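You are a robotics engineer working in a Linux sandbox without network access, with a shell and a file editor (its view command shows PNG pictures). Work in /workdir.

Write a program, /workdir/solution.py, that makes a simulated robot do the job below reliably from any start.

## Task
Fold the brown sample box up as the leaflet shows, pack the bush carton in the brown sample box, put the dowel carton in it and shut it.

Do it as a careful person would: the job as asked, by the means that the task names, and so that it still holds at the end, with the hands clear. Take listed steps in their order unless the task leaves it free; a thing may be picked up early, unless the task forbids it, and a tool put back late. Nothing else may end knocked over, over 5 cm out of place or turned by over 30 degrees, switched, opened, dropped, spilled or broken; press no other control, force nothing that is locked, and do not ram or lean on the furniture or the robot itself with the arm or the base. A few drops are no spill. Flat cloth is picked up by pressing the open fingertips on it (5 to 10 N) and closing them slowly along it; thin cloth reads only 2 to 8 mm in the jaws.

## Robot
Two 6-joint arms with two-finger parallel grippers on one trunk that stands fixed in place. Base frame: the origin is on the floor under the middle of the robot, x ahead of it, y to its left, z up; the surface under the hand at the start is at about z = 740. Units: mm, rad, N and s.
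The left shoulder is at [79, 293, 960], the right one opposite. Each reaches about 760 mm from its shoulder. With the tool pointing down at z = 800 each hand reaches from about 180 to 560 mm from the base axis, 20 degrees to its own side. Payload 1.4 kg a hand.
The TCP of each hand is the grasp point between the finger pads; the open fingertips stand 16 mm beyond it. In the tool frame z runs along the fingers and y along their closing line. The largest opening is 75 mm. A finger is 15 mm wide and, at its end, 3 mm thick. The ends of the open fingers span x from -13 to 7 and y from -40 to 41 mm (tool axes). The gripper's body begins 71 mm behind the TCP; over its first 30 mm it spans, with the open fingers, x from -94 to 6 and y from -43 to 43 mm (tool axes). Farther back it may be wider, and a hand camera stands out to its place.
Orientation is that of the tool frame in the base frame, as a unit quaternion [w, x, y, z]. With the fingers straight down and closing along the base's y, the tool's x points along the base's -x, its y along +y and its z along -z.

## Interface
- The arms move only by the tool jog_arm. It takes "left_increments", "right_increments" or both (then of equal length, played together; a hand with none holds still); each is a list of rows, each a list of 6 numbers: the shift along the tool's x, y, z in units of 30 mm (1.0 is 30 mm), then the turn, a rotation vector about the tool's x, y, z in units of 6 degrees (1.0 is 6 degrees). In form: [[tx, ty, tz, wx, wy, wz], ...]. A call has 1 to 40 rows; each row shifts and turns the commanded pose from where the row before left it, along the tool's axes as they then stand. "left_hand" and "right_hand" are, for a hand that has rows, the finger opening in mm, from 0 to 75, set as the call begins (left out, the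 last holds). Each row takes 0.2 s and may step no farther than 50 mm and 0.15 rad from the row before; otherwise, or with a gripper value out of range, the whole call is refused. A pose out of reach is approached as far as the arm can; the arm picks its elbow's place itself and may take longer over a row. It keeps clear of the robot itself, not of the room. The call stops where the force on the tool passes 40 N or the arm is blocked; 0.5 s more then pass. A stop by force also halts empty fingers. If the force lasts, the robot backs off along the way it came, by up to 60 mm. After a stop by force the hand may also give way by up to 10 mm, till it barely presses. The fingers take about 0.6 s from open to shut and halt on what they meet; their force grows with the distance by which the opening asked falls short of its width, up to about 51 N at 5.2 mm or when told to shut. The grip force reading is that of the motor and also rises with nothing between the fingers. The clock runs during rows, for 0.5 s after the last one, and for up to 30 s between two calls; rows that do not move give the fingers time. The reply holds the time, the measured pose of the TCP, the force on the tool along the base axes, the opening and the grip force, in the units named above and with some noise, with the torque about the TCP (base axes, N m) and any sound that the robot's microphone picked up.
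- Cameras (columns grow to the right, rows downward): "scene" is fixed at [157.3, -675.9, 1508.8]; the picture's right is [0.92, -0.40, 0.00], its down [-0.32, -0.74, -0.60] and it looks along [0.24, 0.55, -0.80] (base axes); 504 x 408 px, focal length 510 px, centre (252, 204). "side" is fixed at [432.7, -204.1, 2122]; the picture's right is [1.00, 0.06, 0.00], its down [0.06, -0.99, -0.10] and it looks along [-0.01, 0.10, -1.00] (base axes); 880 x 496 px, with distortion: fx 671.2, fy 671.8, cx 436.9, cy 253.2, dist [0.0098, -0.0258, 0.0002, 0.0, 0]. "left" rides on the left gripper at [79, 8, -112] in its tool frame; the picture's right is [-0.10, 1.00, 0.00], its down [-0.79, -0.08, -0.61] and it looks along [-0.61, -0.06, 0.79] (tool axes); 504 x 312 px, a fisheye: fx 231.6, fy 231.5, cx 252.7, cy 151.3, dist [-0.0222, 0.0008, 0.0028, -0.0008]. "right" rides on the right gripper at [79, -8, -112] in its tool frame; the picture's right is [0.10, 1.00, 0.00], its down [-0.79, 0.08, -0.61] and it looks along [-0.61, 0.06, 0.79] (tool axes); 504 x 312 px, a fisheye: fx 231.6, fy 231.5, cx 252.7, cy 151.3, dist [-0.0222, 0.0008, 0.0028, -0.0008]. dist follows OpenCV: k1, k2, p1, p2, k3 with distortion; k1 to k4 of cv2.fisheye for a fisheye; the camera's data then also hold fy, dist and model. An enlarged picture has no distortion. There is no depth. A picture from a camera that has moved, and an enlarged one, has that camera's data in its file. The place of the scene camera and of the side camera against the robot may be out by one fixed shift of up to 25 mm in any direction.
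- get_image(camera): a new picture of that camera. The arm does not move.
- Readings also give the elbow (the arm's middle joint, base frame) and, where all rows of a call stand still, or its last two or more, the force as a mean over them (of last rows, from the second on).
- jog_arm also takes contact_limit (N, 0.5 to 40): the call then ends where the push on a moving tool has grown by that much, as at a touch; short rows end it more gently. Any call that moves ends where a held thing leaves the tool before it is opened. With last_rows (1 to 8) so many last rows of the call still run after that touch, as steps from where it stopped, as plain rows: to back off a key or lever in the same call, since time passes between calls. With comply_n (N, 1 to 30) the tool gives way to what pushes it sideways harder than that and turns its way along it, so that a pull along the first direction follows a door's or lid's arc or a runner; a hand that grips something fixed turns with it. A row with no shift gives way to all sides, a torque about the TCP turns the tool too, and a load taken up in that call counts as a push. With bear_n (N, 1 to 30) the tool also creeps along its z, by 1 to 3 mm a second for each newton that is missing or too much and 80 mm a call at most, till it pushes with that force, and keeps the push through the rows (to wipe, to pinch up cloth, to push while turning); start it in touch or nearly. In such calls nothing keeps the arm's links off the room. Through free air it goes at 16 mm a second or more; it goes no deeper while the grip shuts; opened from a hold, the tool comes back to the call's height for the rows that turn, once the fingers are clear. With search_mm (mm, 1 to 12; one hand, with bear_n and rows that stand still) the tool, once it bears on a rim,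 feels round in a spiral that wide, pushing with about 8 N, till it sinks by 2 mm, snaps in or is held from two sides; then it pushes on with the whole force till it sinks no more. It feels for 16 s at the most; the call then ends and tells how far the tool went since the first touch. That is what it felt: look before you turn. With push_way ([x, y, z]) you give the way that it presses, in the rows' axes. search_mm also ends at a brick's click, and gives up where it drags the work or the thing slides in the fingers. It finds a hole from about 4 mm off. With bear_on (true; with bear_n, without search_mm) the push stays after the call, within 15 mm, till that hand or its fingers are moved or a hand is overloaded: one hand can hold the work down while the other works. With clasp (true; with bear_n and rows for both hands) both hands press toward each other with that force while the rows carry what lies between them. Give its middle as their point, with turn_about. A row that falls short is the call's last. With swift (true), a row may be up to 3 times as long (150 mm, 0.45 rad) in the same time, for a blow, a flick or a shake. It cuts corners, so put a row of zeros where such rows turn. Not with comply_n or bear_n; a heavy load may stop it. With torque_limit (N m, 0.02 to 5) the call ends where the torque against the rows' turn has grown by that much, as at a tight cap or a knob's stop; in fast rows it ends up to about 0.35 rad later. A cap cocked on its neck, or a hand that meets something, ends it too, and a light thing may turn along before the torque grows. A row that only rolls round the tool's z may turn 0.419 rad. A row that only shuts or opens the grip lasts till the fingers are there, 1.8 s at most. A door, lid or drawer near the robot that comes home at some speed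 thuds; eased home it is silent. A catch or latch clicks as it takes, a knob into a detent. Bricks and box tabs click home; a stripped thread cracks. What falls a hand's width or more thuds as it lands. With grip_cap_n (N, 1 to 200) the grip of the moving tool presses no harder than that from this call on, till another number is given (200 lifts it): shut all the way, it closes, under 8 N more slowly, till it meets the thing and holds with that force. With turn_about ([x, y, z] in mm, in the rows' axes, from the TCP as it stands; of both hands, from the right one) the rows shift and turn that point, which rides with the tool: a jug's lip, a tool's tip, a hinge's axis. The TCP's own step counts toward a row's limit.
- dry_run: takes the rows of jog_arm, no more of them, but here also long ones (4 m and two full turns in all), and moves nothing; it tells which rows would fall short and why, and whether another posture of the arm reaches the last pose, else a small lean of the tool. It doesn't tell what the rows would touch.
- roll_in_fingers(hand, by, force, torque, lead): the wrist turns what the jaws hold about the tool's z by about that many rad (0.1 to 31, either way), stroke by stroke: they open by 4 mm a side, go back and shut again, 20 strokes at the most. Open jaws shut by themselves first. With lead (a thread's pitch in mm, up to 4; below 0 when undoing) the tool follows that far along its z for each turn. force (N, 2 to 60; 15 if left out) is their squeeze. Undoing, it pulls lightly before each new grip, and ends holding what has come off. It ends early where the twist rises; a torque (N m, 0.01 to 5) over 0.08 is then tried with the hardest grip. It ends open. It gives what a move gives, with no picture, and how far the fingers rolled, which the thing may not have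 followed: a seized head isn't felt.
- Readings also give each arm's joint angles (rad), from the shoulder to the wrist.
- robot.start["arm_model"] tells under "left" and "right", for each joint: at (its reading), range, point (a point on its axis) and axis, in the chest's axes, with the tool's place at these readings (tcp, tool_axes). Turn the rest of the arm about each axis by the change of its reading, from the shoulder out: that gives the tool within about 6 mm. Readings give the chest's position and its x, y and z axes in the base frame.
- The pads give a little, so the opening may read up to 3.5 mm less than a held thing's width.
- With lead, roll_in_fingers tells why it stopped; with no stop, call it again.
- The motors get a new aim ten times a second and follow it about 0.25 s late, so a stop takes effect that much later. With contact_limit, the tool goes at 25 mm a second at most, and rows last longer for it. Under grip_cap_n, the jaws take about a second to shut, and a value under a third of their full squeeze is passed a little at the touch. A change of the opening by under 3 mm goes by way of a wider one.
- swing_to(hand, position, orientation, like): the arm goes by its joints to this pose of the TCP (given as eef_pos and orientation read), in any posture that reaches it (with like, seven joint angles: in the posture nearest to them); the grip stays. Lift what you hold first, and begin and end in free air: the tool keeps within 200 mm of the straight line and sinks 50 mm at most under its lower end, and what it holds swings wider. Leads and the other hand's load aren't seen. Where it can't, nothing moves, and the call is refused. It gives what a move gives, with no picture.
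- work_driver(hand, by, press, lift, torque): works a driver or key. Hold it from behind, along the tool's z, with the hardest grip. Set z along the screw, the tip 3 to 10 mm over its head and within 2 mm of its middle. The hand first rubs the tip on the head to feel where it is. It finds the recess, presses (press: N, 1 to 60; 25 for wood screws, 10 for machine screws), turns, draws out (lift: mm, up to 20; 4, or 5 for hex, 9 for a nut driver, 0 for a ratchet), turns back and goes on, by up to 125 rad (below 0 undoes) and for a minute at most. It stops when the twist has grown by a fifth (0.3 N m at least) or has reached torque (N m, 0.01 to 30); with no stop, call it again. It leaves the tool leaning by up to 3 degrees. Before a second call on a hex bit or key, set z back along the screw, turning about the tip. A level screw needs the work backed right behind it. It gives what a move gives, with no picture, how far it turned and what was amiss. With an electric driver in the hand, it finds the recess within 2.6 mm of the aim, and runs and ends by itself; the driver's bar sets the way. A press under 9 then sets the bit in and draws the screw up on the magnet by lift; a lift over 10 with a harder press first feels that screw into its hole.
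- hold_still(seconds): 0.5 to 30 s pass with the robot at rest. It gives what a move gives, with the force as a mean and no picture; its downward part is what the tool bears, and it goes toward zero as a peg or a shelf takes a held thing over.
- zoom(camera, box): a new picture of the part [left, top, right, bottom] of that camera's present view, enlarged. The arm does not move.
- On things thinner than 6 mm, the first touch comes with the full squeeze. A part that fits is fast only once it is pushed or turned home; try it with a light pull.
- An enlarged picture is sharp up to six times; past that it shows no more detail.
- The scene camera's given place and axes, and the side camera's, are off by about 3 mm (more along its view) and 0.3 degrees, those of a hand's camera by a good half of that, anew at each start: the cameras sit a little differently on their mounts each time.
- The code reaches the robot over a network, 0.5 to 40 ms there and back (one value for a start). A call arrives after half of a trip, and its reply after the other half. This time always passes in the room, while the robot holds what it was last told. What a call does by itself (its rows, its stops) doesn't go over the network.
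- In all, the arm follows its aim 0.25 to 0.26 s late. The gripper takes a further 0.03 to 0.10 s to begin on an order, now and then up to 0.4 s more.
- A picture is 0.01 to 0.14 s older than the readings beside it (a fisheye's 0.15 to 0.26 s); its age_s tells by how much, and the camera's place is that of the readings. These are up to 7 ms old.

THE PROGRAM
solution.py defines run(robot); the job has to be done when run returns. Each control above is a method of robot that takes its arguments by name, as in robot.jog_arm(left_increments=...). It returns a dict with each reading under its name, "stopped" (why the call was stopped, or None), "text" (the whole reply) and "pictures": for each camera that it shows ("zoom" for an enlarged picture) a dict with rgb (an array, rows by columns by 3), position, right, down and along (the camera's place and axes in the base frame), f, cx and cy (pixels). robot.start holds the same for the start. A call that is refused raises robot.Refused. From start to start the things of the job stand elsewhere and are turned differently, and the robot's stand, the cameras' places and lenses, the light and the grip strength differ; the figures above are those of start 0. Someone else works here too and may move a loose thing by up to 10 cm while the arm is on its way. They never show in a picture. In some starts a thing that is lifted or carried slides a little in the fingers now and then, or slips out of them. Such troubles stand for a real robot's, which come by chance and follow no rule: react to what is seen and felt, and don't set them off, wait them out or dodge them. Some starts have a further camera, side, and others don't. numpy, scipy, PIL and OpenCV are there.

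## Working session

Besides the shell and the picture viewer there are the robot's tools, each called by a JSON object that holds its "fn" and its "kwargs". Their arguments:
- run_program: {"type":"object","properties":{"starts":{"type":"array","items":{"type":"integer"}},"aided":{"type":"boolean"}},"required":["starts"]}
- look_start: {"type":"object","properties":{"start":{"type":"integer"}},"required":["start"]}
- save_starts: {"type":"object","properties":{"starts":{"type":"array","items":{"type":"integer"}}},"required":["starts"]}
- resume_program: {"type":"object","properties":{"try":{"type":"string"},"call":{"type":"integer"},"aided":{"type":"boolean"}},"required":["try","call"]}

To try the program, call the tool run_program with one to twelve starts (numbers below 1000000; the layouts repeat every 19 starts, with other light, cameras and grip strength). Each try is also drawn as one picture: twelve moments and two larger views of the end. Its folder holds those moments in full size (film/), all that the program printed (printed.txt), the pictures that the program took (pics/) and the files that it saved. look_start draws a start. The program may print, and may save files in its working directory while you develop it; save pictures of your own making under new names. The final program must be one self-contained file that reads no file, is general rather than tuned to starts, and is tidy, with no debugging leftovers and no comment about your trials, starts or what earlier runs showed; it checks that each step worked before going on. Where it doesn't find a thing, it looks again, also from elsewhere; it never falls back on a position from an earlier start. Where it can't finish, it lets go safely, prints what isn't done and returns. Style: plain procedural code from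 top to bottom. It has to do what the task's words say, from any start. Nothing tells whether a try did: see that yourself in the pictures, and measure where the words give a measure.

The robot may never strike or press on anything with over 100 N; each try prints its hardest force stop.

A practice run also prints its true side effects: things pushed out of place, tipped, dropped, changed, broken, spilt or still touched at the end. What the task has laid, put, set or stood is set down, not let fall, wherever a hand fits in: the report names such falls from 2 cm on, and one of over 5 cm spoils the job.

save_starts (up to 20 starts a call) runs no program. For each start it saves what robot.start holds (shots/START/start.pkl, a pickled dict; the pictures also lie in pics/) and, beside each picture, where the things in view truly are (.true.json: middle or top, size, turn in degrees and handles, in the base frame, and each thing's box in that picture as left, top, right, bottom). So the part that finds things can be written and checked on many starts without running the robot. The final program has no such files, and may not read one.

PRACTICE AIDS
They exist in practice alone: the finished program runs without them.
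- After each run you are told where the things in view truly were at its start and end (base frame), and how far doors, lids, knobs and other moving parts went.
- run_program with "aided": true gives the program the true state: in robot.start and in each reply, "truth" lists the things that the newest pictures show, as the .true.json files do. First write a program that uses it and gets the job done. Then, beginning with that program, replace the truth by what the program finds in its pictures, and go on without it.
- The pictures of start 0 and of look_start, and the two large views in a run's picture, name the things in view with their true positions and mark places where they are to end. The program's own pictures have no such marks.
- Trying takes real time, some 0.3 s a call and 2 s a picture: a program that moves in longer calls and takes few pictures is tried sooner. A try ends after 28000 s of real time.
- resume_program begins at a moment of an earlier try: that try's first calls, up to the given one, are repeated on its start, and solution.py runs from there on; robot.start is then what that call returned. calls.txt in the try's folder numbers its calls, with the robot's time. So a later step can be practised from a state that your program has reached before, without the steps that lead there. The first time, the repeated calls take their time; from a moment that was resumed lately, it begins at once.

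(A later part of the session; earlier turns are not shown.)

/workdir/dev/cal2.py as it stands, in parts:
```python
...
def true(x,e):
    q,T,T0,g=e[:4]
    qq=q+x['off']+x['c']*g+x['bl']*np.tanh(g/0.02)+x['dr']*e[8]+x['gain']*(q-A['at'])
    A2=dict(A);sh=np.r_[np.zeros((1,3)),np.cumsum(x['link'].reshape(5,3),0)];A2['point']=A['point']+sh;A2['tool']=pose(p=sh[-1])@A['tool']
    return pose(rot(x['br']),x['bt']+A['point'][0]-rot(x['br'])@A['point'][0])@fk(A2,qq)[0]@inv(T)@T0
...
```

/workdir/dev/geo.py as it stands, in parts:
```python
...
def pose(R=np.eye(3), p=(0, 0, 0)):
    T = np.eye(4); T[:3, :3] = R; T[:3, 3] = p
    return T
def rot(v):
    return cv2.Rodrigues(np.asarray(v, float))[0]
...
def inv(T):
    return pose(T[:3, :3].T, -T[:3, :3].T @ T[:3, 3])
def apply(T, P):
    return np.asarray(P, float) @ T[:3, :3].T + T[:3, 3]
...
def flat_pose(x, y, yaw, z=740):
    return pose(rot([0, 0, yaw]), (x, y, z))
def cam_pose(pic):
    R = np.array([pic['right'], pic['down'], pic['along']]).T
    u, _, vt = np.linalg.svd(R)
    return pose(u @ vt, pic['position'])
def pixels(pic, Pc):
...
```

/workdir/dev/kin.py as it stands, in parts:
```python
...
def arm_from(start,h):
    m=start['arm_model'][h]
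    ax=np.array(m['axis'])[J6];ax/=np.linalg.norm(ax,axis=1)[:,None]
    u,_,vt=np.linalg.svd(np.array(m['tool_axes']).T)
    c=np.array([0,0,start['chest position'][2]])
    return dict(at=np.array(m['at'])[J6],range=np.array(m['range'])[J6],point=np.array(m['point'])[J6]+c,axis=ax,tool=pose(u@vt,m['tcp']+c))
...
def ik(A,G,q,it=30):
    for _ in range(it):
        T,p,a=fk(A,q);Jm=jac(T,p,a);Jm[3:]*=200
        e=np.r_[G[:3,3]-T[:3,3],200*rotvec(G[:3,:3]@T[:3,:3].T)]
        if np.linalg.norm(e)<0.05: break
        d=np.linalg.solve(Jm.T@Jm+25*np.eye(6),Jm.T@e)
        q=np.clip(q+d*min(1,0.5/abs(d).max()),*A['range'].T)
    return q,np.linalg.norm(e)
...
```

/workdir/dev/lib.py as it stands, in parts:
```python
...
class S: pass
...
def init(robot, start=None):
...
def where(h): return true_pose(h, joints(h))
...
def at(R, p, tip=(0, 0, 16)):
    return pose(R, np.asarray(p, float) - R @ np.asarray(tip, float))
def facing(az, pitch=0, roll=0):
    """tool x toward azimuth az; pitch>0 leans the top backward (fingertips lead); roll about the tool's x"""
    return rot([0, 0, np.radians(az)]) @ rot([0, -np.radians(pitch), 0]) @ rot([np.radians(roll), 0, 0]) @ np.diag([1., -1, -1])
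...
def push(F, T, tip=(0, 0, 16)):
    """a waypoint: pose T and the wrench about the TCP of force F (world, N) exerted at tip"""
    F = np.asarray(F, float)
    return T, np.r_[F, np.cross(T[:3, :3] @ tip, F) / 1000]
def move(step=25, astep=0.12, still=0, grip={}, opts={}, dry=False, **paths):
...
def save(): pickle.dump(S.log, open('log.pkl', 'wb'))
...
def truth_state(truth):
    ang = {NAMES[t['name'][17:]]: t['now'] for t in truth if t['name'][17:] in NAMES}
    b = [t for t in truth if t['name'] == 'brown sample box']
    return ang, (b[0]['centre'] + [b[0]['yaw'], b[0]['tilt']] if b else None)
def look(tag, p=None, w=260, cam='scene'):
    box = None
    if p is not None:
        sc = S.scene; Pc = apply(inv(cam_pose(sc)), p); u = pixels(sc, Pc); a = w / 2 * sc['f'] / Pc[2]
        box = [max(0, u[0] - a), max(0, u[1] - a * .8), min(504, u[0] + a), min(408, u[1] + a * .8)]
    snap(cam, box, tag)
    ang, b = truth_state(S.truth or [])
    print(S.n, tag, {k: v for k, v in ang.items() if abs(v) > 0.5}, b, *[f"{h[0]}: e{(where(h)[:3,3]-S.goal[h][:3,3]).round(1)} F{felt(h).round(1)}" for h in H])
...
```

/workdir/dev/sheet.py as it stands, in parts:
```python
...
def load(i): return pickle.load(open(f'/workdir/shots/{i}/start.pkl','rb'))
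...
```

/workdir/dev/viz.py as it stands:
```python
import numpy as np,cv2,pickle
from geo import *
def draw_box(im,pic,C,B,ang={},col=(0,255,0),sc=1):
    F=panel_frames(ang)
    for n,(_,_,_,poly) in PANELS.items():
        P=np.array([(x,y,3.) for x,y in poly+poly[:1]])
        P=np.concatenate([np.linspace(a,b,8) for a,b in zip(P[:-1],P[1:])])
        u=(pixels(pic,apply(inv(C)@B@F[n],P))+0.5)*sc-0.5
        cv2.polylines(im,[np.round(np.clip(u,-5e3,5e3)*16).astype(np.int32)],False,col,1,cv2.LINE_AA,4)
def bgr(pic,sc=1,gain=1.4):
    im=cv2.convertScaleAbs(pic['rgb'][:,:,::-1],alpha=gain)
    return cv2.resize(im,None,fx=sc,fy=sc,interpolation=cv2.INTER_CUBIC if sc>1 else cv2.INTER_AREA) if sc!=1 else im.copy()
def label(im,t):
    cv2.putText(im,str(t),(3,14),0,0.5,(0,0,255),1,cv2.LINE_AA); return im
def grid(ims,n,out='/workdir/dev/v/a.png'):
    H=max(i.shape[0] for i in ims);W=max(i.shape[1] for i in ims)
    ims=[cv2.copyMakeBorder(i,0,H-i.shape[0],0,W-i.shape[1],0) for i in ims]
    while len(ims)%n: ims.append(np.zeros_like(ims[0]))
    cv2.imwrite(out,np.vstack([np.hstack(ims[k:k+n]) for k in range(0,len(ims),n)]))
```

{"fn": "run_program", "kwargs": {"starts": [0], "aided": true}}

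```text
start 0: the program ran to its end; ended at 40 s after 24 calls; force stops 0; side effects: none; picture: runs/023_start0/film.png
truly, at the start (base frame, mm): brown sample box middle [389.0, -144.0, 741.0], turned -175.0 degrees; bush carton middle [468.0, 199.0, 748.0], turned 18.0 degrees; brown sample box inside top [389.0, -146.0, 743.0], turned -175.0 degrees; dowel carton middle [366.0, 298.0, 748.0], turned -1.0 degrees; brown sample box inner wall middle [376.0, 21.0, 741.0], turned to -0.0 degrees (shut 90.0, open 0.0); brown sample box wall top middle [378.0, -10.0, 741.0], turned to -0.0 degrees (shut 90.0, open 0.0); brown sample box right side middle [270.0, -154.0, 741.0], turned to -0.0 degrees (shut 90.0, open 0.0); brown sample box right front ear middle [262.0, -52.0, 741.0], turned to -0.0 degrees (shut 90.0, open 0.0); brown sample box front wall middle [381.0, -40.0, 741.0], turned to -0.0 degrees (shut 90.0, open 0.0); brown sample box right back ear middle [279.0, -256.0, 741.0], turned to 0.0 degrees (shut 90.0, open 0.0); brown sample box left front ear middle [499.0, -32.0, 741.0], turned to -0.0 degrees (shut 90.0, open 0.0); brown sample box back wall middle [398.0, -248.0, 741.0], turned to -0.0 degrees (shut 90.0, open 0.0); brown sample box left side middle [508.0, -135.0, 741.0], turned to -0.0 degrees (shut 90.0, open 0.0); brown sample box right lid wing middle [298.0, -359.0, 741.0], turned to 0.0 degrees (shut 90.0, open 0.0); brown sample box lid middle [406.0, -347.0, 741.0], turned to 0.0 degrees (shut 90.0, open 0.0); brown sample box left back ear middle [516.0, -237.0, 741.0], turned to 0.0 degrees (shut 90.0, open 0.0)
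truly, at the end (base frame, mm): brown sample box middle [393.0, -143.0, 741.0], turned -176.0 degrees; bush carton middle [468.0, 199.0, 748.0], turned 18.0 degrees; brown sample box inside top [393.0, -144.0, 743.0], turned -176.0 degrees; dowel carton middle [366.0, 298.0, 748.0], turned -1.0 degrees; brown sample box right side middle [275.0, -152.0, 748.0], turned to 13.5 degrees (shut 90.0, open 0.0); brown sample box right back ear middle [283.0, -254.0, 748.0], turned to 0.0 degrees (shut 90.0, open 0.0); brown sample box right front ear middle [267.0, -49.0, 748.0], turned to 0.0 degrees (shut 90.0, open 0.0); brown sample box back wall middle [401.0, -247.0, 742.0], turned to 0.0 degrees (shut 90.0, open 0.0); brown sample box front wall middle [385.0, -39.0, 742.0], turned to 0.1 degrees (shut 90.0, open 0.0); brown sample box wall top middle [383.0, -8.0, 742.0], turned to -0.0 degrees (shut 90.0, open 0.0); brown sample box right lid wing middle [301.0, -357.0, 742.0], turned to 0.0 degrees (shut 90.0, open 0.0); brown sample box inner wall middle [380.0, 22.0, 742.0], turned to -0.0 degrees (shut 90.0, open 0.0); brown sample box lid middle [409.0, -345.0, 742.0], turned to -0.0 degrees (shut 90.0, open 0.0); brown sample box left side middle [509.0, -134.0, 754.0], turned to 26.2 degrees (shut 90.0, open 0.0); brown sample box left back ear middle [517.0, -236.0, 754.0], turned to 0.2 degrees (shut 90.0, open 0.0); brown sample box left front ear middle [501.0, -31.0, 754.0], turned to 0.0 degrees (shut 90.0, open 0.0)
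truly, parts that move: brown sample box inner wall turns from 90 (shut) to 0 (open) degrees: -0 at the start, -0 to -0 on the way, -0 at the end; brown sample box wall top turns from 90 (shut) to 0 (open) degrees: -0 at the start, -0 to -0 on the way, -0 at the end; brown sample box right side turns from 90 (shut) to 0 (open) degrees: -0 at the start, -0 to 30 on the way, 13.5 at the end; brown sample box right front ear turns from 90 (shut) to 0 (open) degrees: -0 at the start, -0 to -0 on the way, 0 at the end; brown sample box front wall turns from 90 (shut) to 0 (open) degrees: -0 at the start, -0 to 0.1 on the way, 0.1 at the end; brown sample box right back ear turns from 90 (shut) to 0 (open) degrees: 0 at the start, 0 to 0.1 on the way, 0 at the end; brown sample box left front ear turns from 90 (shut) to 0 (open) degrees: -0 at the start, -0 to -0 on the way, 0 at the end; brown sample box back wall turns from 90 (shut) to 0 (open) degrees: -0 at the start, -0 to 0.1 on the way, 0 at the end
press [-2.2  1.6] [57.6 -1.5] w 59.8 0.1 th 0.0 [389.0, -144.0]
close [1.6 1.5] [52.9 -1.4] w 51.4 7.8 th 0.4 [389.0, -145.0]
5 [0.9 2.5] [52.2  6.5] w 51.4 7.5 th 8.0 [389.0, -145.0]
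15 [0.  3.4] [49.9 15.9] w 51.4 8.1 th 17.5 [389.0, -145.0]
28 [-0.8  4.2] [44.9 27.4] w 51.2 7.1 th 30.2 [389.0, -145.0]
60 [1.8 5.5] [27.2 49.7] w 51.0 6.0 th 62.8 [393.0, -143.0]
open [3.1 5.9] [40.  70.6] w 74.5 0.1 th 28.3 [394.0, -142.0]
back [4. 3.] [78.8  5.5] w 74.8 0.1 th 26.2 [394.0, -142.0]
11 end {'side-': 26.2} [394.0, -142.0, 741.0, -176.0, 0] l: e[-0.   0.1 -0. ] F[-0.   0.1  0. ] r: e[ 7.4 -0.5  0.7] F[ 0.1  0.2 -7.5]
up [-4.1 71.1] [70.8 71.1] w 74.9 0.1 th 26.2 [394.0, -142.0]
press [1.9 3.7] [61.7  1.3] w 59.9 0.1 th 0.1 [394.0, -142.0]
close [5.9 3.6] [57.1  1.6] w 51.2 5.8 th 0.4 [393.0, -142.0]
5 [5.  3.9] [56.1  8.3] w 51.2 6.1 th 7.6 [393.0, -142.0]
15 [4.  3.9] [53.6 16.9] w 51.2 6.0 th 17.2 [393.0, -142.0]
28 [3.6 4.5] [48.9 28.1] w 51.1 5.5 th 30.0 [393.0, -142.0]
42 [2.9 4.4] [40.  37.2] w 49.5 0.1 th 14.8 [394.0, -142.0]
open [3.1 4.9] [58.3 54.8] w 74.4 0.1 th 14.8 [393.0, -142.0]
back [3.7 4.6] [78.  7.] w 74.4 0.0 th 13.6 [393.0, -142.0]
23 end {'side+': 13.6, 'side-': 26.2} [393.0, -142.0, 741.0, -176.0, 0] l: e[-0.  -0.1 -0. ] F[0.  0.1 0. ] r: e[-6.9  0.4  2.3] F[  0.4  -0.5 -11.8]
up [-1.6 73. ] [72.9 73.5] w 74.5 0.0 th 13.5 [393.0, -143.0]
```

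```bash
cd /workdir
cat > solution.py <<'EOF'
import sys; sys.path.insert(0,'/workdir/dev')
from lib import *
def run(robot):
  try:
    init(robot)
    S.cal=pickle.load(open('/workdir/dev/cal_0.pkl','rb'));S.goal={h:where(h) for h in H};h='right'
    def th(): return truth_state(S.r['truth'])[0][name]
    def W(): return S.r['right_width']
    def rep(t):
        T=inv(B)@where(h);w=W()
        print(t,apply(T,[0,-w/2,16])[::2].round(1),'w',w,S.r[h+'_gripper_force'],'th',th(),truth_state(S.r['truth'])[1])
    def A(r,w,N=0,z=3.5,f=1,a=3): return push((0,0,-N),B@at(facing(90,0,-r),(a,0,z),(0,-w/2,16)),(0,-w/2*f,16))
    name,C='side-',pose(rot([0,0,np.pi]),(-91.5,45,-2))
    def loc():
        b=truth_state(S.r['truth'])[1];return flat_pose(b[0],b[1],np.radians(b[3]))@C
    B=loc();c=apply(B,[25,0,25])
    move(right=A(0,60,0,75,a=-1),grip={'right':60})
    move(right=A(-3,60,0,5,a=-1),step=15)
    move(right=A(-3,60,12,f=.4,a=-1),step=10)
    move(right=A(-3,56,12,f=.4,a=1),grip={'right':50},still=2)
    move(right=[A(r,W(),N) for r,N in ((5,11),(15,10),(28,8),(60,5))],astep=.06);rep(60)
    S.r=robot.hold_still(seconds=25);rep('held')
    move(right=A(60,75,4),grip={'right':75},still=2);rep('open')
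    S.r=robot.hold_still(seconds=10);rep('rest')
    move(right=A(30,75,0,15,a=-8));B=loc()
    move(right=A(0,75,8,a=-7))
    w=55*np.cos(np.radians(th()))+4
    move(right=A(0,w,8,a=-7),grip={'right':w},still=2);rep('close')
    move(right=A(60,w,5,a=-7),astep=.06);rep(60)
    move(right=A(60,75,4,a=-7),grip={'right':75},still=2);rep('open')
    move(right=A(0,75,8,a=-7));rep('back')
    for r,hold in ((0,0),(0,20),(20,0),(20,0),(40,0),(60,0)):
        B=loc()
        move(right=A(0,6,8,a=-4),grip={'right':6},step=8,still=1)
        move(right=A(r,6,5,a=-4),astep=.1);rep(('shut',r))
        if hold: S.r=robot.hold_still(seconds=hold)
        if r==40: look('40',c,200)
        move(right=A(0,6,5,a=-4),astep=.1)
        move(right=A(0,60,8,a=-4),grip={'right':60},step=8,still=2);rep('open')
    move(right=A(0,60,0,75,a=-4));rep('up')
    look('end',c,200)
  finally: save()
EOF
```

```text
(no output)
```

{"fn": "run_program", "kwargs": {"starts": [0], "aided": true}}

```text
start 0: the program crashed; ended at 114 s after 37 calls; force stops 0; side effects: sample box is still touched; sample box left side is still touched; picture: runs/024_start0/film.png
truly, at the start (base frame, mm): brown sample box middle [389.0, -144.0, 741.0], turned -175.0 degrees; bush carton middle [468.0, 199.0, 748.0], turned 18.0 degrees; brown sample box inside top [389.0, -146.0, 743.0], turned -175.0 degrees; dowel carton middle [366.0, 298.0, 748.0], turned -1.0 degrees; brown sample box inner wall middle [376.0, 21.0, 741.0], turned to -0.0 degrees (shut 90.0, open 0.0); brown sample box wall top middle [378.0, -10.0, 741.0], turned to -0.0 degrees (shut 90.0, open 0.0); brown sample box right side middle [270.0, -154.0, 741.0], turned to -0.0 degrees (shut 90.0, open 0.0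); brown sample box right front ear middle [262.0, -52.0, 741.0], turned to -0.0 degrees (shut 90.0, open 0.0); brown sample box front wall middle [381.0, -40.0, 741.0], turned to -0.0 degrees (shut 90.0, open 0.0); brown sample box right back ear middle [279.0, -256.0, 741.0], turned to 0.0 degrees (shut 90.0, open 0.0); brown sample box left front ear middle [499.0, -32.0, 741.0], turned to -0.0 degrees (shut 90.0, open 0.0); brown sample box back wall middle [398.0, -248.0, 741.0], turned to -0.0 degrees (shut 90.0, open 0.0); brown sample box left side middle [508.0, -135.0, 741.0], turned to -0.0 degrees (shut 90.0, open 0.0); brown sample box right lid wing middle [298.0, -359.0, 741.0], turned to 0.0 degrees (shut 90.0, open 0.0); brown sample box lid middle [406.0, -347.0, 741.0], turned to 0.0 degrees (shut 90.0, open 0.0); brown sample box left back ear middle [516.0, -237.0, 741.0], turned to 0.0 degrees (shut 90.0, open 0.0)
truly, at the end (base frame, mm): brown sample box middle [374.0, -140.0, 741.0], turned -176.0 degrees; bush carton middle [468.0, 199.0, 748.0], turned 18.0 degrees; brown sample box inside top [374.0, -141.0, 743.0], turned -176.0 degrees; dowel carton middle [366.0, 298.0, 748.0], turned -1.0 degrees; brown sample box left side middle [468.0, -133.0, 769.0], turned to 84.0 degrees (shut 90.0, open 0.0); brown sample box left back ear middle [474.0, -235.0, 769.0], turned to 1.3 degrees (shut 90.0, open 0.0); brown sample box back wall middle [381.0, -244.0, 742.0], turned to 0.1 degrees (shut 90.0, open 0.0); brown sample box left front ear middle [461.0, -31.0, 769.0], turned to -0.0 degrees (shut 90.0, open 0.0); brown sample box left lid wing middle [496.0, -338.0, 742.0], turned to 0.1 degrees (shut 90.0, open 0.0); brown sample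 box front wall middle [367.0, -35.0, 742.0], turned to 0.1 degrees (shut 90.0, open 0.0); brown sample box lid middle [388.0, -342.0, 742.0], turned to -0.1 degrees (shut 90.0, open 0.0); brown sample box wall top middle [364.0, -5.0, 742.0], turned to -0.1 degrees (shut 90.0, open 0.0); box leaflet middle [678.0, -158.0, 873.0], turned -88.0 degrees; brown sample box right side middle [255.0, -148.0, 742.0], turned to 0.5 degrees (shut 90.0, open 0.0); brown sample box right back ear middle [262.0, -250.0, 742.0], turned to 0.6 degrees (shut 90.0, open 0.0); brown sample box inner wall middle [362.0, 26.0, 742.0], turned to -0.1 degrees (shut 90.0, open 0.0)
truly, parts that move: brown sample box inner wall turns from 90 (shut) to 0 (open) degrees: -0 at the start, -0.1 to -0 on the way, -0.1 at the end; brown sample box wall top turns from 90 (shut) to 0 (open) degrees: -0 at the start, -0.1 to -0 on the way, -0.1 at the end; brown sample box right side turns from 90 (shut) to 0 (open) degrees: -0 at the start, -0 to 0.5 on the way, 0.5 at the end; brown sample box right front ear turns from 90 (shut) to 0 (open) degrees: -0 at the start, -0 to -0 on the way, -0 at the end; brown sample box front wall turns from 90 (shut) to 0 (open) degrees: -0 at the start, -0 to 0.6 on the way, 0.1 at the end; brown sample box right back ear turns from 90 (shut) to 0 (open) degrees: 0 at the start, 0 to 0.6 on the way, 0.6 at the end; brown sample box left front ear turns from 90 (shut) to 0 (open) degrees: -0 at the start, -0 to 0.1 on the way, -0 at the end; brown sample box back wall turns from 90 (shut) to 0 (open) degrees: -0 at the start, -0 to 0.5 on the way, 0.1 at the end
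60 [1.1 5.1] w 51.0 5.1 th 62.4 [392.0, -143.0, 741.0, -176.0, 0]
held [1.3 5.3] w 50.8 5.6 th 62.5 [393.0, -143.0, 741.0, -176.0, 0]
open [2.2 5.8] w 74.4 0.0 th 34.3 [393.0, -143.0, 741.0, -176.0, 0]
rest [2.4 5.9] w 74.4 0.1 th 34.3 [393.0, -143.0, 741.0, -176.0, 0]
close [-7.6  2.6] w 50.4 2.9 th 37.8 [391.0, -143.0, 741.0, -176.0, 0]
60 [-3.7  6.1] w 49.1 1.4 th 77.5 [390.0, -143.0, 741.0, -176.0, 0]
open [-4.2  6.2] w 74.6 0.1 th 39.9 [389.0, -143.0, 741.0, -176.0, 0]
back [-2.7  2.6] w 74.9 0.2 th 38.4 [389.0, -143.0, 741.0, -176.0, 0]
('shut', 0) [3.3 3.9] w 5.5 1.7 th 86.4 [397.0, -143.0, 741.0, -176.0, 0]
open [-9.5  2.9] w 59.7 0.2 th 46.4 [386.0, -143.0, 741.0, -176.0, 0]
('shut', 0) [3.6 3.6] w 5.9 0.8 th 86.2 [394.0, -143.0, 741.0, -176.0, 0]
open [-10.7   2.9] w 60.5 0.1 th 49.3 [383.0, -143.0, 741.0, -176.0, 0]
('shut', 20) [0.6 4.8] w 6.0 3.1 th 104.0 [388.0, -143.0, 742.0, -176.0, 0]
open [-14.3   2.9] w 60.1 0.6 th 53.5 [376.0, -143.0, 741.0, -176.0, 0]
('shut', 20) [-0.3  4.7] w 5.9 2.6 th 104.2 [380.0, -143.0, 741.0, -176.0, 0]
open [-14.4   2.8] w 60.2 0.6 th 55.3 [369.0, -142.0, 741.0, -176.0, 0]
('shut', 40) [-4.1  4.8] w 8.5 25.8 th 119.1 [370.0, -142.0, 742.0, -176.0, 0]
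31 40 {'side-': 119.1, 'bear-': 1.6} [370.0, -142.0, 742.0, -176.0, 0] l: e[0.1 0.1 0.1] F[-0.   0.1 -0.1] r: e[ 1.1 -1.9  2.2] F[ 2.5  1.3 -6.5]
   [32] ['stopped in row 4 (right hand): the held thing left the tool; the commanded pose is now the measured one']
STOP 32 stopped in row 4 (right hand): the held thing left the tool; the commanded pose is now the measured one
open [-2.   2.9] w 59.5 0.2 th 63.5 [371.0, -140.0, 741.0, -176.0, 0]
Traceback (most recent call last):
  File "solution.py", line 35, in run
    move(right=A(r,6,5,a=-4),astep=.1);rep(('shut',r))
    ~~~~^^^^^^^^^^^^^^^^^^^^^^^^^^^^^^
  File "/workdir/dev/lib.py", line 80, in move
    if e > 1: raise RuntimeError(f'UNREACHABLE {h} {T[:3, 3].round()} {q.round(2)} {e:.1f}')
              ^^^^^^^^^^^^^^^^^^^^^^^^^^^^^^^^^^^^^^^^^^^^^^^^^^^^^^^^^^^^^^^^^^^^^^^^^^^^^^
RuntimeError: UNREACHABLE right [ 449. -180.  752.] [ 0.26  0.9   2.68 -1.55  1.7   1.69] 2.5
```

```bash
cd /workdir
cd dev; python3 - <<'EOF'
import json,glob,numpy as np,pickle
TP=np.load('true_poses.npy')
for i in range(19):
    T={}
    for f in glob.glob(f'../shots/{i}/**/*.true.json',recursive=True):
        d=json.load(open(f))
        if i==0 and not T: print(type(d), (d if isinstance(d,list) else list(d.items()))[:1])
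        for t in (d if isinstance(d,list) else d.get('things',[])):
            T[t['name']]=t
    g=lambda n:(T[n]['centre'][:2],T[n]['yaw']) if n in T else None
    print(i,TP[i][:2].round(),round(np.degrees(TP[i][2])%360),g('box leaflet'),g('bush carton'),g('dowel carton'),[ (n,T[n].get('centre')) for n in T if not n.startswith(('brown','bush c','dowel c','box l'))][:3])
EOF
```

```text
<class 'dict'> [('time_s', 0.0)]
0 [ 389. -144.] 185 None ([468.0, 199.0], 18.0) ([366.0, 298.0], -1.0) []
1 [ 443. -338.] 164 None ([623.0, 146.0], -106.0) ([435.0, 76.0], -172.0) []
2 [ 294. -165.] 203 None ([613.0, 251.0], -139.0) ([513.0, 175.0], 87.0) []
3 [ 352. -135.] 167 None ([612.0, 173.0], -75.0) ([439.0, 100.0], -34.0) []
4 [ 424. -219.] 183 None ([618.0, 111.0], 9.0) ([452.0, 284.0], -49.0) []
5 [ 363. -188.] 159 None ([588.0, 42.0], -2.0) ([428.0, -23.0], -98.0) []
6 [452. -59.] 153 None ([542.0, 210.0], 35.0) ([517.0, 302.0], -172.0) []
7 [ 374. -312.] 193 ([666.0, -266.0], -85.0) ([687.0, 46.0], 159.0) ([431.0, 225.0], 137.0) []
8 [356. -63.] 197 None ([461.0, 337.0], 80.0) ([468.0, 195.0], -1.0) []
9 [319. -74.] 158 None ([435.0, 225.0], -29.0) ([587.0, 306.0], -99.0) []
10 [472. -40.] 183 None ([472.0, 281.0], -159.0) ([574.0, 402.0], -167.0) []
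11 [ 403. -283.] 192 ([669.0, -179.0], -91.0) ([516.0, 273.0], 172.0) ([452.0, 110.0], 70.0) []
12 [ 443. -142.] 197 None ([572.0, 167.0], 171.0) ([322.0, 197.0], -34.0) []
13 [ 360. -174.] 163 None ([451.0, 91.0], 111.0) ([587.0, 146.0], -130.0) []
14 [411. -92.] 198 None ([638.0, 313.0], -8.0) ([485.0, 258.0], 49.0) []
15 [ 425. -182.] 348 None ([401.0, 164.0], 53.0) ([608.0, 138.0], -26.0) []
16 [ 335. -211.] 158 None ([443.0, 118.0], -102.0) ([605.0, 48.0], 36.0) []
17 [ 346. -152.] 204 None ([570.0, 213.0], -19.0) ([610.0, 92.0], -178.0) []
18 [ 310. -222.] 174 None ([609.0, 148.0], -31.0) ([449.0, 108.0], 160.0) []
```

View /workdir/dev/v/all_side.png

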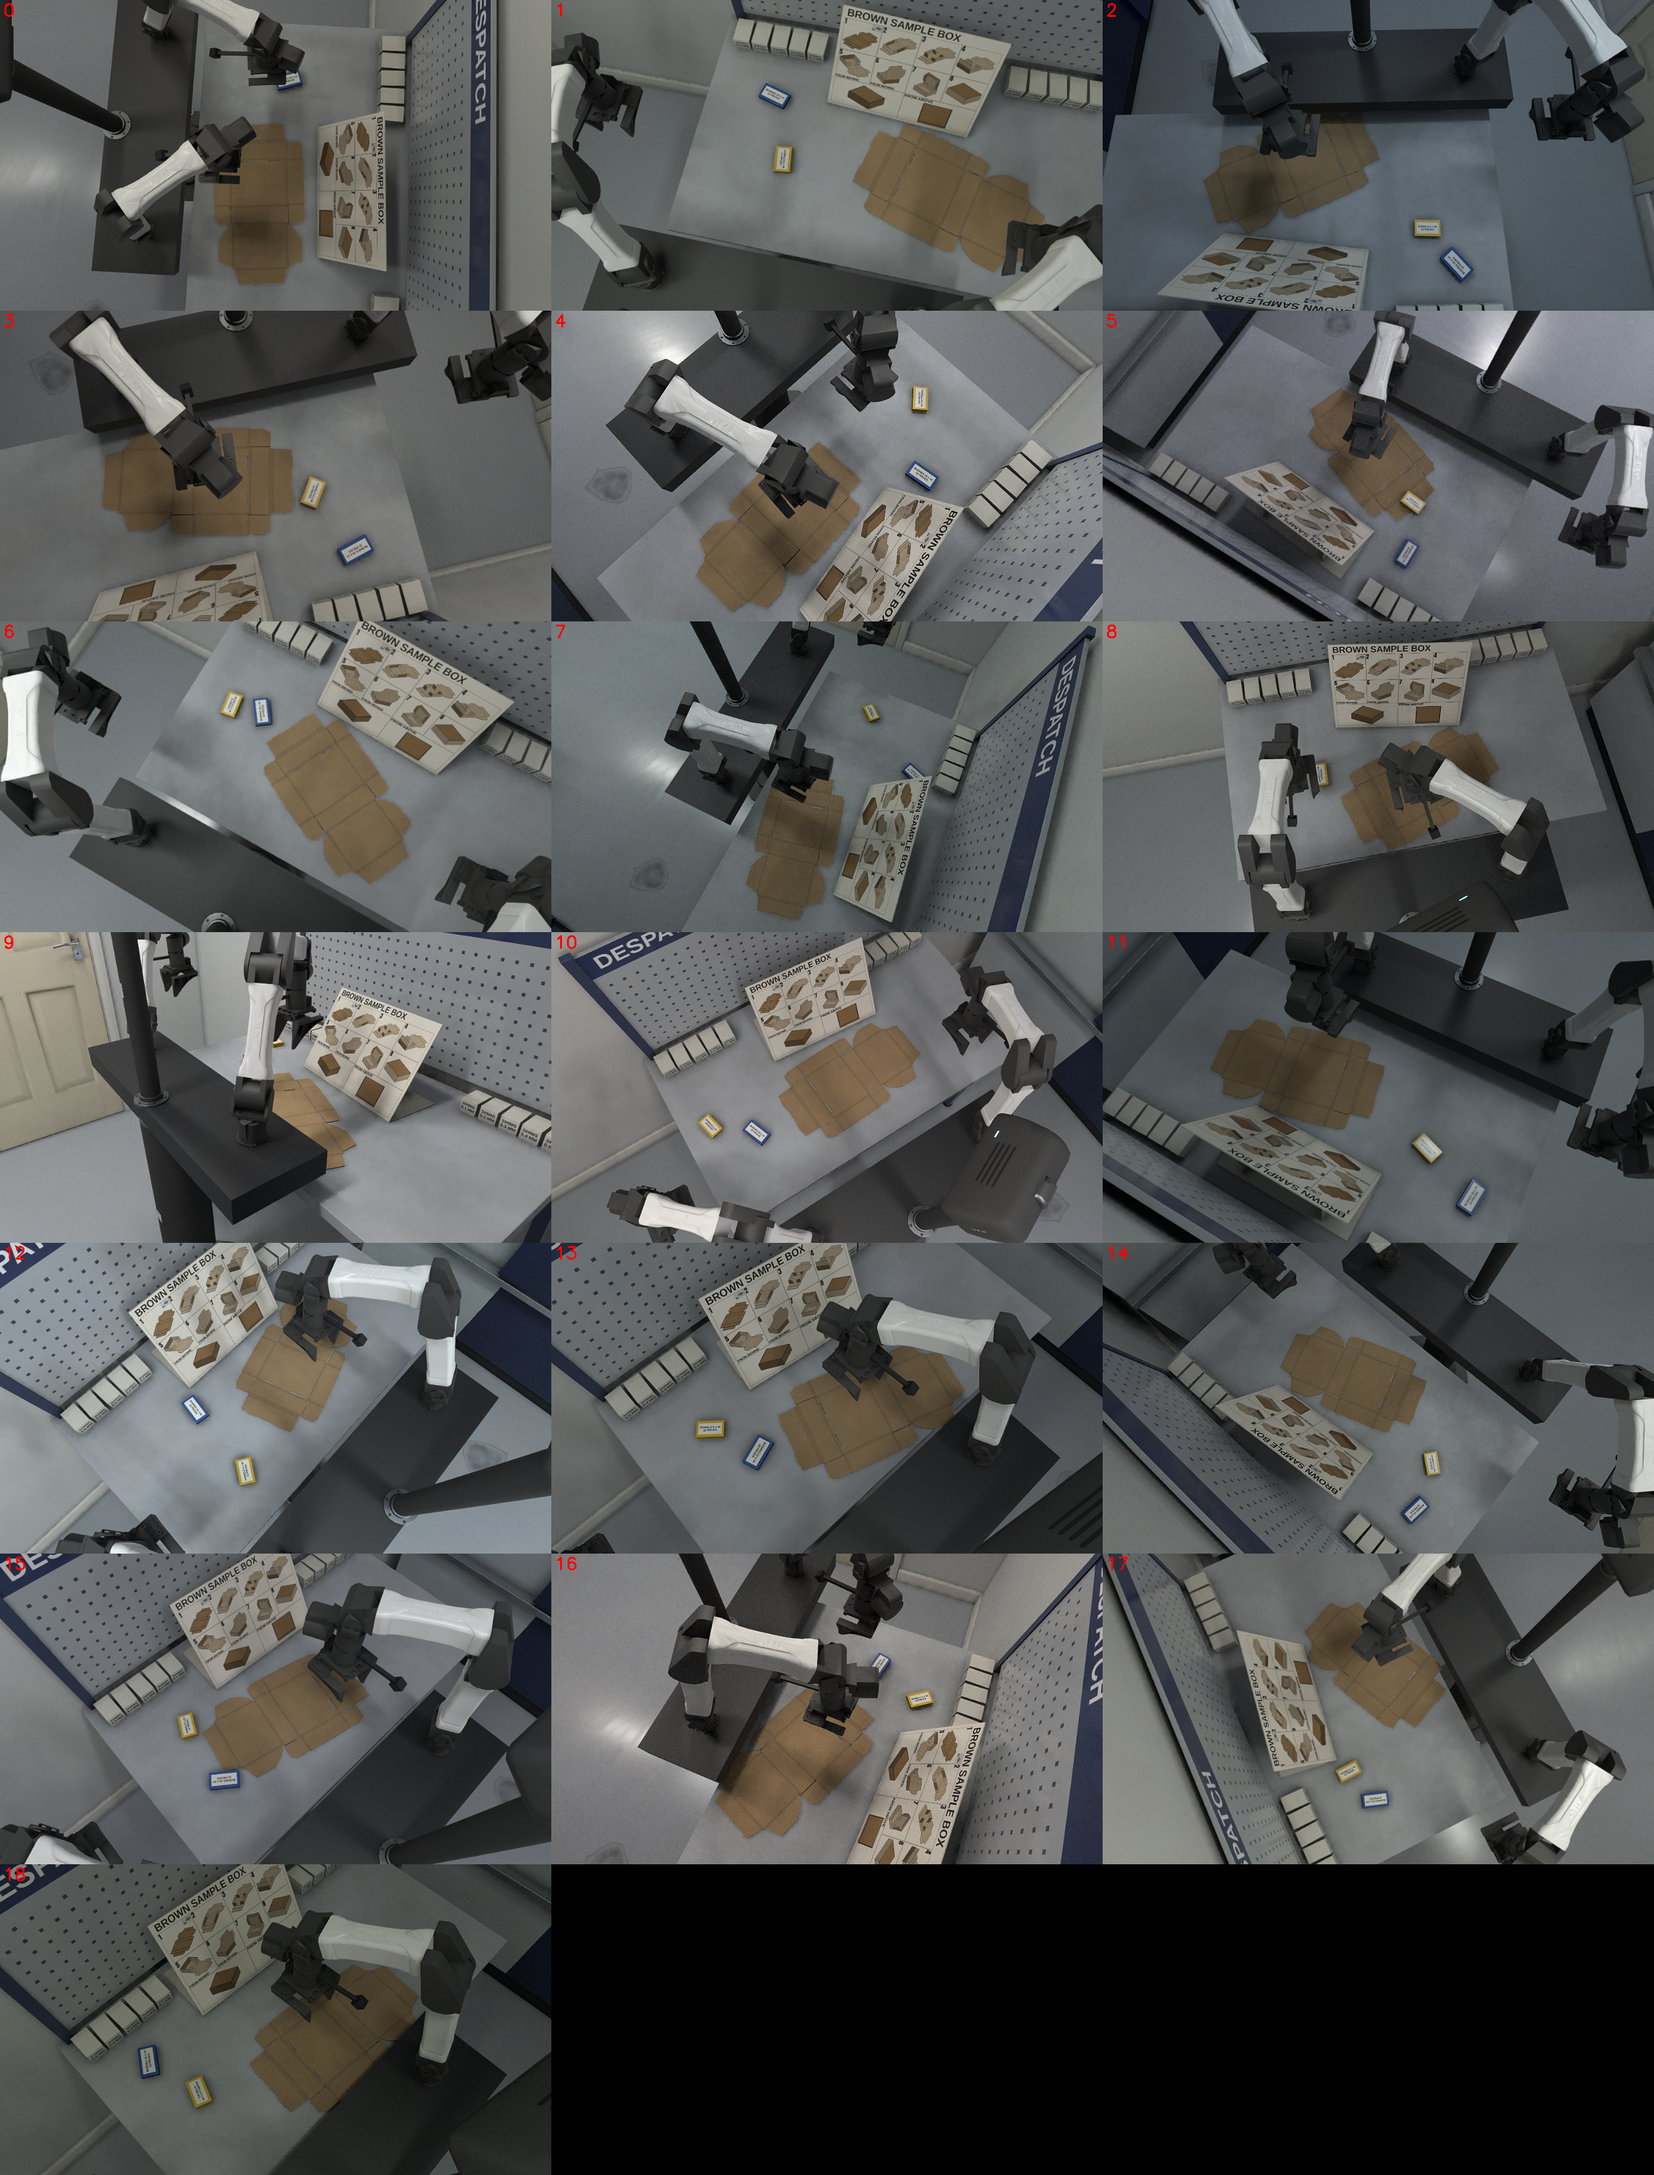

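```bash
cd /workdir/dev; cat sheet.py | head -8; python3 - <<'EOF'
from viz import *
import pickle
ims=[]
for i in range(19):
    st=pickle.load(open(f'../shots/{i}/start.pkl','rb'))
    pic=st['pictures']['side' if i!=9 else 'scene']
    X,Y=np.meshgrid(np.arange(750,100,-3.),np.arange(600,-600,-3.),indexing='ij')
    u=pixels(pic,apply(inv(cam_pose(pic)),np.stack([X,Y,0*X+740],-1))).astype('f4')
    im=cv2.remap(bgr(pic,1,170/np.percentile(pic['rgb'],90)),u[...,0],u[...,1],cv2.INTER_LINEAR)
    for x in (200,300,500,600): cv2.line(im,(0,(750-x)//3),(400,(750-x)//3),(0,255,0) if x in(200,600) else (0,140,0),1)
    for y in (400,200,0,-200): cv2.line(im,((600-y)//3,0),((600-y)//3,220),(0,255,255) if y==0 else (0,120,120),1)
    ims.append(label(im,i))
grid(ims,4)
EOF
```

```text
import pickle,sys,numpy as np,cv2
def load(i): return pickle.load(open(f'/workdir/shots/{i}/start.pkl','rb'))
if __name__=='__main__':
    for cam,n in (('scene',4),('side',3)):
        ims=[]
        for i in range(19):
            s=load(i)
            if cam in s['pictures']:
```

View /workdir/dev/v/a.png

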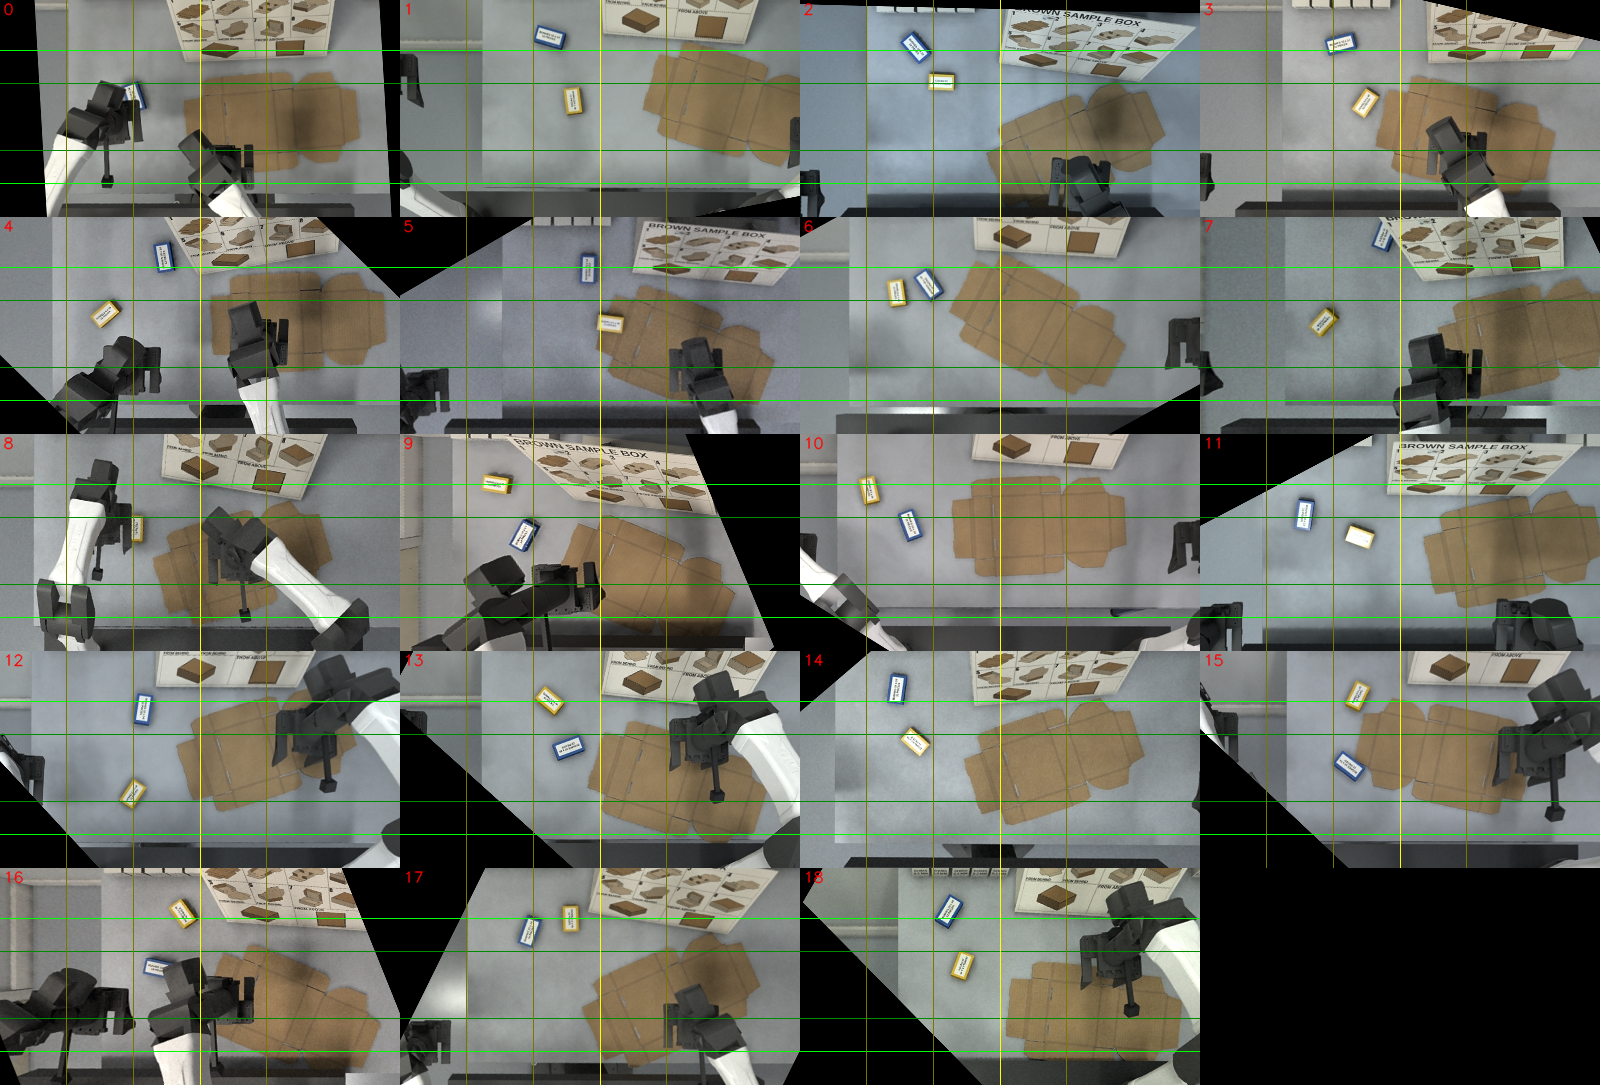

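```bash
cd /workdir
cd dev; cat > reach.py <<'EOF'
from lib import *
import sheet
st=sheet.load(0)
ARM={h:arm_from(st,h) for h in H}
def seed(h,p):
    return np.array([np.arctan2(p[1]-(300 if h=='left' else -300),p[0]-60),1.2,1.2,0.6,1.57,0])
def margin(h,T,q=None):
    A=dict(ARM[h]);R=A['range'];A['range']=R+np.array([-1,1])
    q,e=ik(A,T,seed(h,T[:3,3]) if q is None else q,60)
    m=np.minimum(q-R[:,0],R[:,1]-q)
    return (m.min() if e<1 else -9),m.argmin()+1,q
if __name__=='__main__':
  print(ARM['right']['range'].T)
  for c in ((340,-40),):
    B=flat_pose(*c,np.pi)
    for name,h,az,o,alongs in (('side+','right',0,91.5,(-50,0,50)),('side+','left',0,91.5,(-50,0)),('side-','right',180,91.5,(-50,0,50)),('side-','left',180,91.5,(50,0)),('wing+','right',0,87,(200,240)),('wing-','right',180,87,(-200,-240)),('flap','right',90,274.8,(-50,0,50)),('inner','left',-90,138.4,(-50,0,50))):
      for al in alongs:
        C=B@pose(rot([0,0,np.radians(az)]))@pose(p=(o,al,0))
        for s in (1,-1):
            out=[]
            for r in (-30,0,20,30,40,50,60,70):
                T=C@at(rot([0,-np.radians(r),0])@facing(90*s),(0,0,3),(0,-25*s,16))
                m,j,q=margin(h,T);out.append(f'{m:5.2f}j{j}')
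            print(name,h,al,s,*out)
EOF
python3 reach.py
```

```text
[[-2.58309 -1.53589  0.03491 -1.53589  0.03491 -2.05949]
 [ 3.01942  2.05949  3.05433  1.53589  3.10669  2.05949]]
side+ right -50 1  1.03j5  0.89j4  0.57j4  0.38j4  0.15j4 -0.15j4 -9.00j4 -9.00j4
side+ right -50 -1 -0.76j6 -0.53j6 -0.34j6 -0.24j6 -0.13j6 -9.00j4 -9.00j4 -0.46j4
side+ right 0 1  0.83j3  1.00j4  0.67j4  0.48j4  0.26j4  0.01j4 -0.28j4 -9.00j4
side+ right 0 -1 -0.70j6 -0.43j6 -0.24j6 -0.14j6 -0.03j6  0.07j6 -9.00j4 -9.00j4
side+ right 50 1  0.61j3  0.84j3  0.74j4  0.55j4  0.34j4  0.11j4 -0.14j4 -0.42j4
side+ right 50 -1 -0.60j6 -0.30j6 -0.11j6 -0.02j6  0.07j6  0.16j6 -0.00j4 -0.22j4
side+ left -50 1 -0.74j6 -0.50j6 -0.30j6 -0.20j6 -0.09j6  0.02j6 -0.12j4 -0.39j4
side+ left -50 -1  0.98j3  0.93j4  0.62j4  0.42j4  0.20j4 -0.07j4 -0.45j4 -9.00j4
side+ left 0 1 -0.79j6 -0.58j6 -0.40j6 -0.29j6 -0.18j6 -0.06j6 -0.25j4 -0.68j4
side+ left 0 -1  1.02j5  0.81j4  0.50j4  0.30j4  0.04j4 -9.00j4 -9.00j4 -9.00j4
side- right -50 1 -9.00j4  0.09j6  0.05j6  0.04j6  0.05j6  0.08j6  0.14j6  0.01j4
side- right -50 -1 -9.00j4  0.63j4  1.11j6  1.12j6  0.98j3  0.86j3  0.74j4  0.37j4
side- right 0 1 -9.00j4 -0.01j6 -0.06j6 -0.07j6 -0.06j6 -0.02j6  0.04j6  0.15j6
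side- right 0 -1 -9.00j4  0.50j4  1.05j4  1.17j5  1.04j5  0.90j5  0.77j5  0.58j4
side- right 50 1 -9.00j4 -0.10j6 -0.16j6 -0.16j6 -0.15j6 -0.12j6 -0.04j6  0.08j6
side- right 50 -1 -9.00j4  0.24j4  0.90j4  1.15j5  1.00j5  0.86j5  0.72j5  0.59j5
side- left 50 1 -9.00j4  0.38j4  0.96j4  1.16j5  1.02j5  0.87j5  0.74j5  0.61j5
side- left 50 -1 -9.00j4 -0.07j6 -0.12j6 -0.13j6 -0.11j6 -0.08j6 -0.01j6  0.11j6
side- left 0 1 -9.00j4 -9.00j4  0.79j4  1.04j4  0.98j5  0.84j5  0.69j5  0.56j5
side- left 0 -1 -9.00j4 -0.15j6 -0.21j6 -0.21j6 -0.20j6 -0.17j6 -0.09j6  0.04j6
wing+ right 200 1  0.01j3  0.39j3  0.73j3  0.64j4  0.44j4  0.24j4  0.04j4 -0.17j4
wing+ right 200 -1 -0.24j3  0.28j3  0.42j6  0.44j6  0.45j6  0.26j4  0.07j4 -0.12j4
wing+ right 240 1 -0.13j3  0.32j3  0.67j3  0.65j4  0.45j4  0.25j4  0.06j4 -0.14j4
wing+ right 240 -1 -0.23j3  0.28j3  0.59j6  0.57j6  0.46j4  0.26j4  0.07j4 -0.12j4
wing- right -200 1 -0.02j4  0.45j6  0.44j6  0.44j6  0.44j6  0.34j3  0.02j4 -0.43j4
wing- right -200 -1 -0.10j4  0.75j6  0.78j6  0.73j3  0.56j3  0.44j3  0.20j4 -0.24j4
wing- right -240 1 -0.03j4  0.55j6  0.56j6  0.56j6  0.48j3  0.35j3  0.03j4 -0.43j4
wing- right -240 -1 -0.05j4  0.65j6  0.67j6  0.67j6  0.51j3  0.38j3  0.09j4 -0.36j4
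flap right -50 1 -0.41j6 -0.87j6 -9.00j6 -9.00j6 -9.00j6 -9.00j6 -9.00j6 -9.00j6
flap right -50 -1  0.91j3  0.73j3  0.73j3  0.77j3  0.84j3  0.74j5  0.60j4  0.35j4
flap right 0 1 -0.52j6 -0.92j6 -9.00j6 -9.00j6 -9.00j6 -9.00j6 -9.00j6 -9.00j6
flap right 0 -1  0.86j4  0.96j3  0.96j3  0.96j4  0.86j5  0.72j5  0.53j4  0.26j4
flap right 50 1 -0.61j6 -0.94j6 -9.00j6 -9.00j6 -9.00j6 -9.00j6 -9.00j6 -9.00j6
flap right 50 -1  0.76j4  0.92j4  0.91j4  0.86j4  0.77j4  0.64j4  0.44j4  0.15j4
inner left -50 1  1.03j5  0.82j4  0.49j4  0.28j4  0.02j4 -9.00j4 -9.00j4 -9.00j4
inner left -50 -1 -9.00j6 -9.00j6 -9.00j6 -9.00j6 -9.00j6 -9.00j6 -9.00j6 -9.00j6
inner left 0 1  0.94j3  0.94j4  0.60j4  0.40j4  0.17j4 -0.10j4 -0.55j4 -9.00j4
inner left 0 -1 -9.00j6 -9.00j6 -9.00j6 -9.00j6 -9.00j6 -9.00j6 -9.00j6 -9.00j6
inner left 50 1  0.71j3  0.95j3  0.69j4  0.49j4  0.27j4  0.02j4 -0.25j4 -0.63j4
inner left 50 -1 -9.00j6 -9.00j6 -9.00j6 -9.00j6 -9.00j6 -9.00j6 -9.00j6 -9.00j6
```

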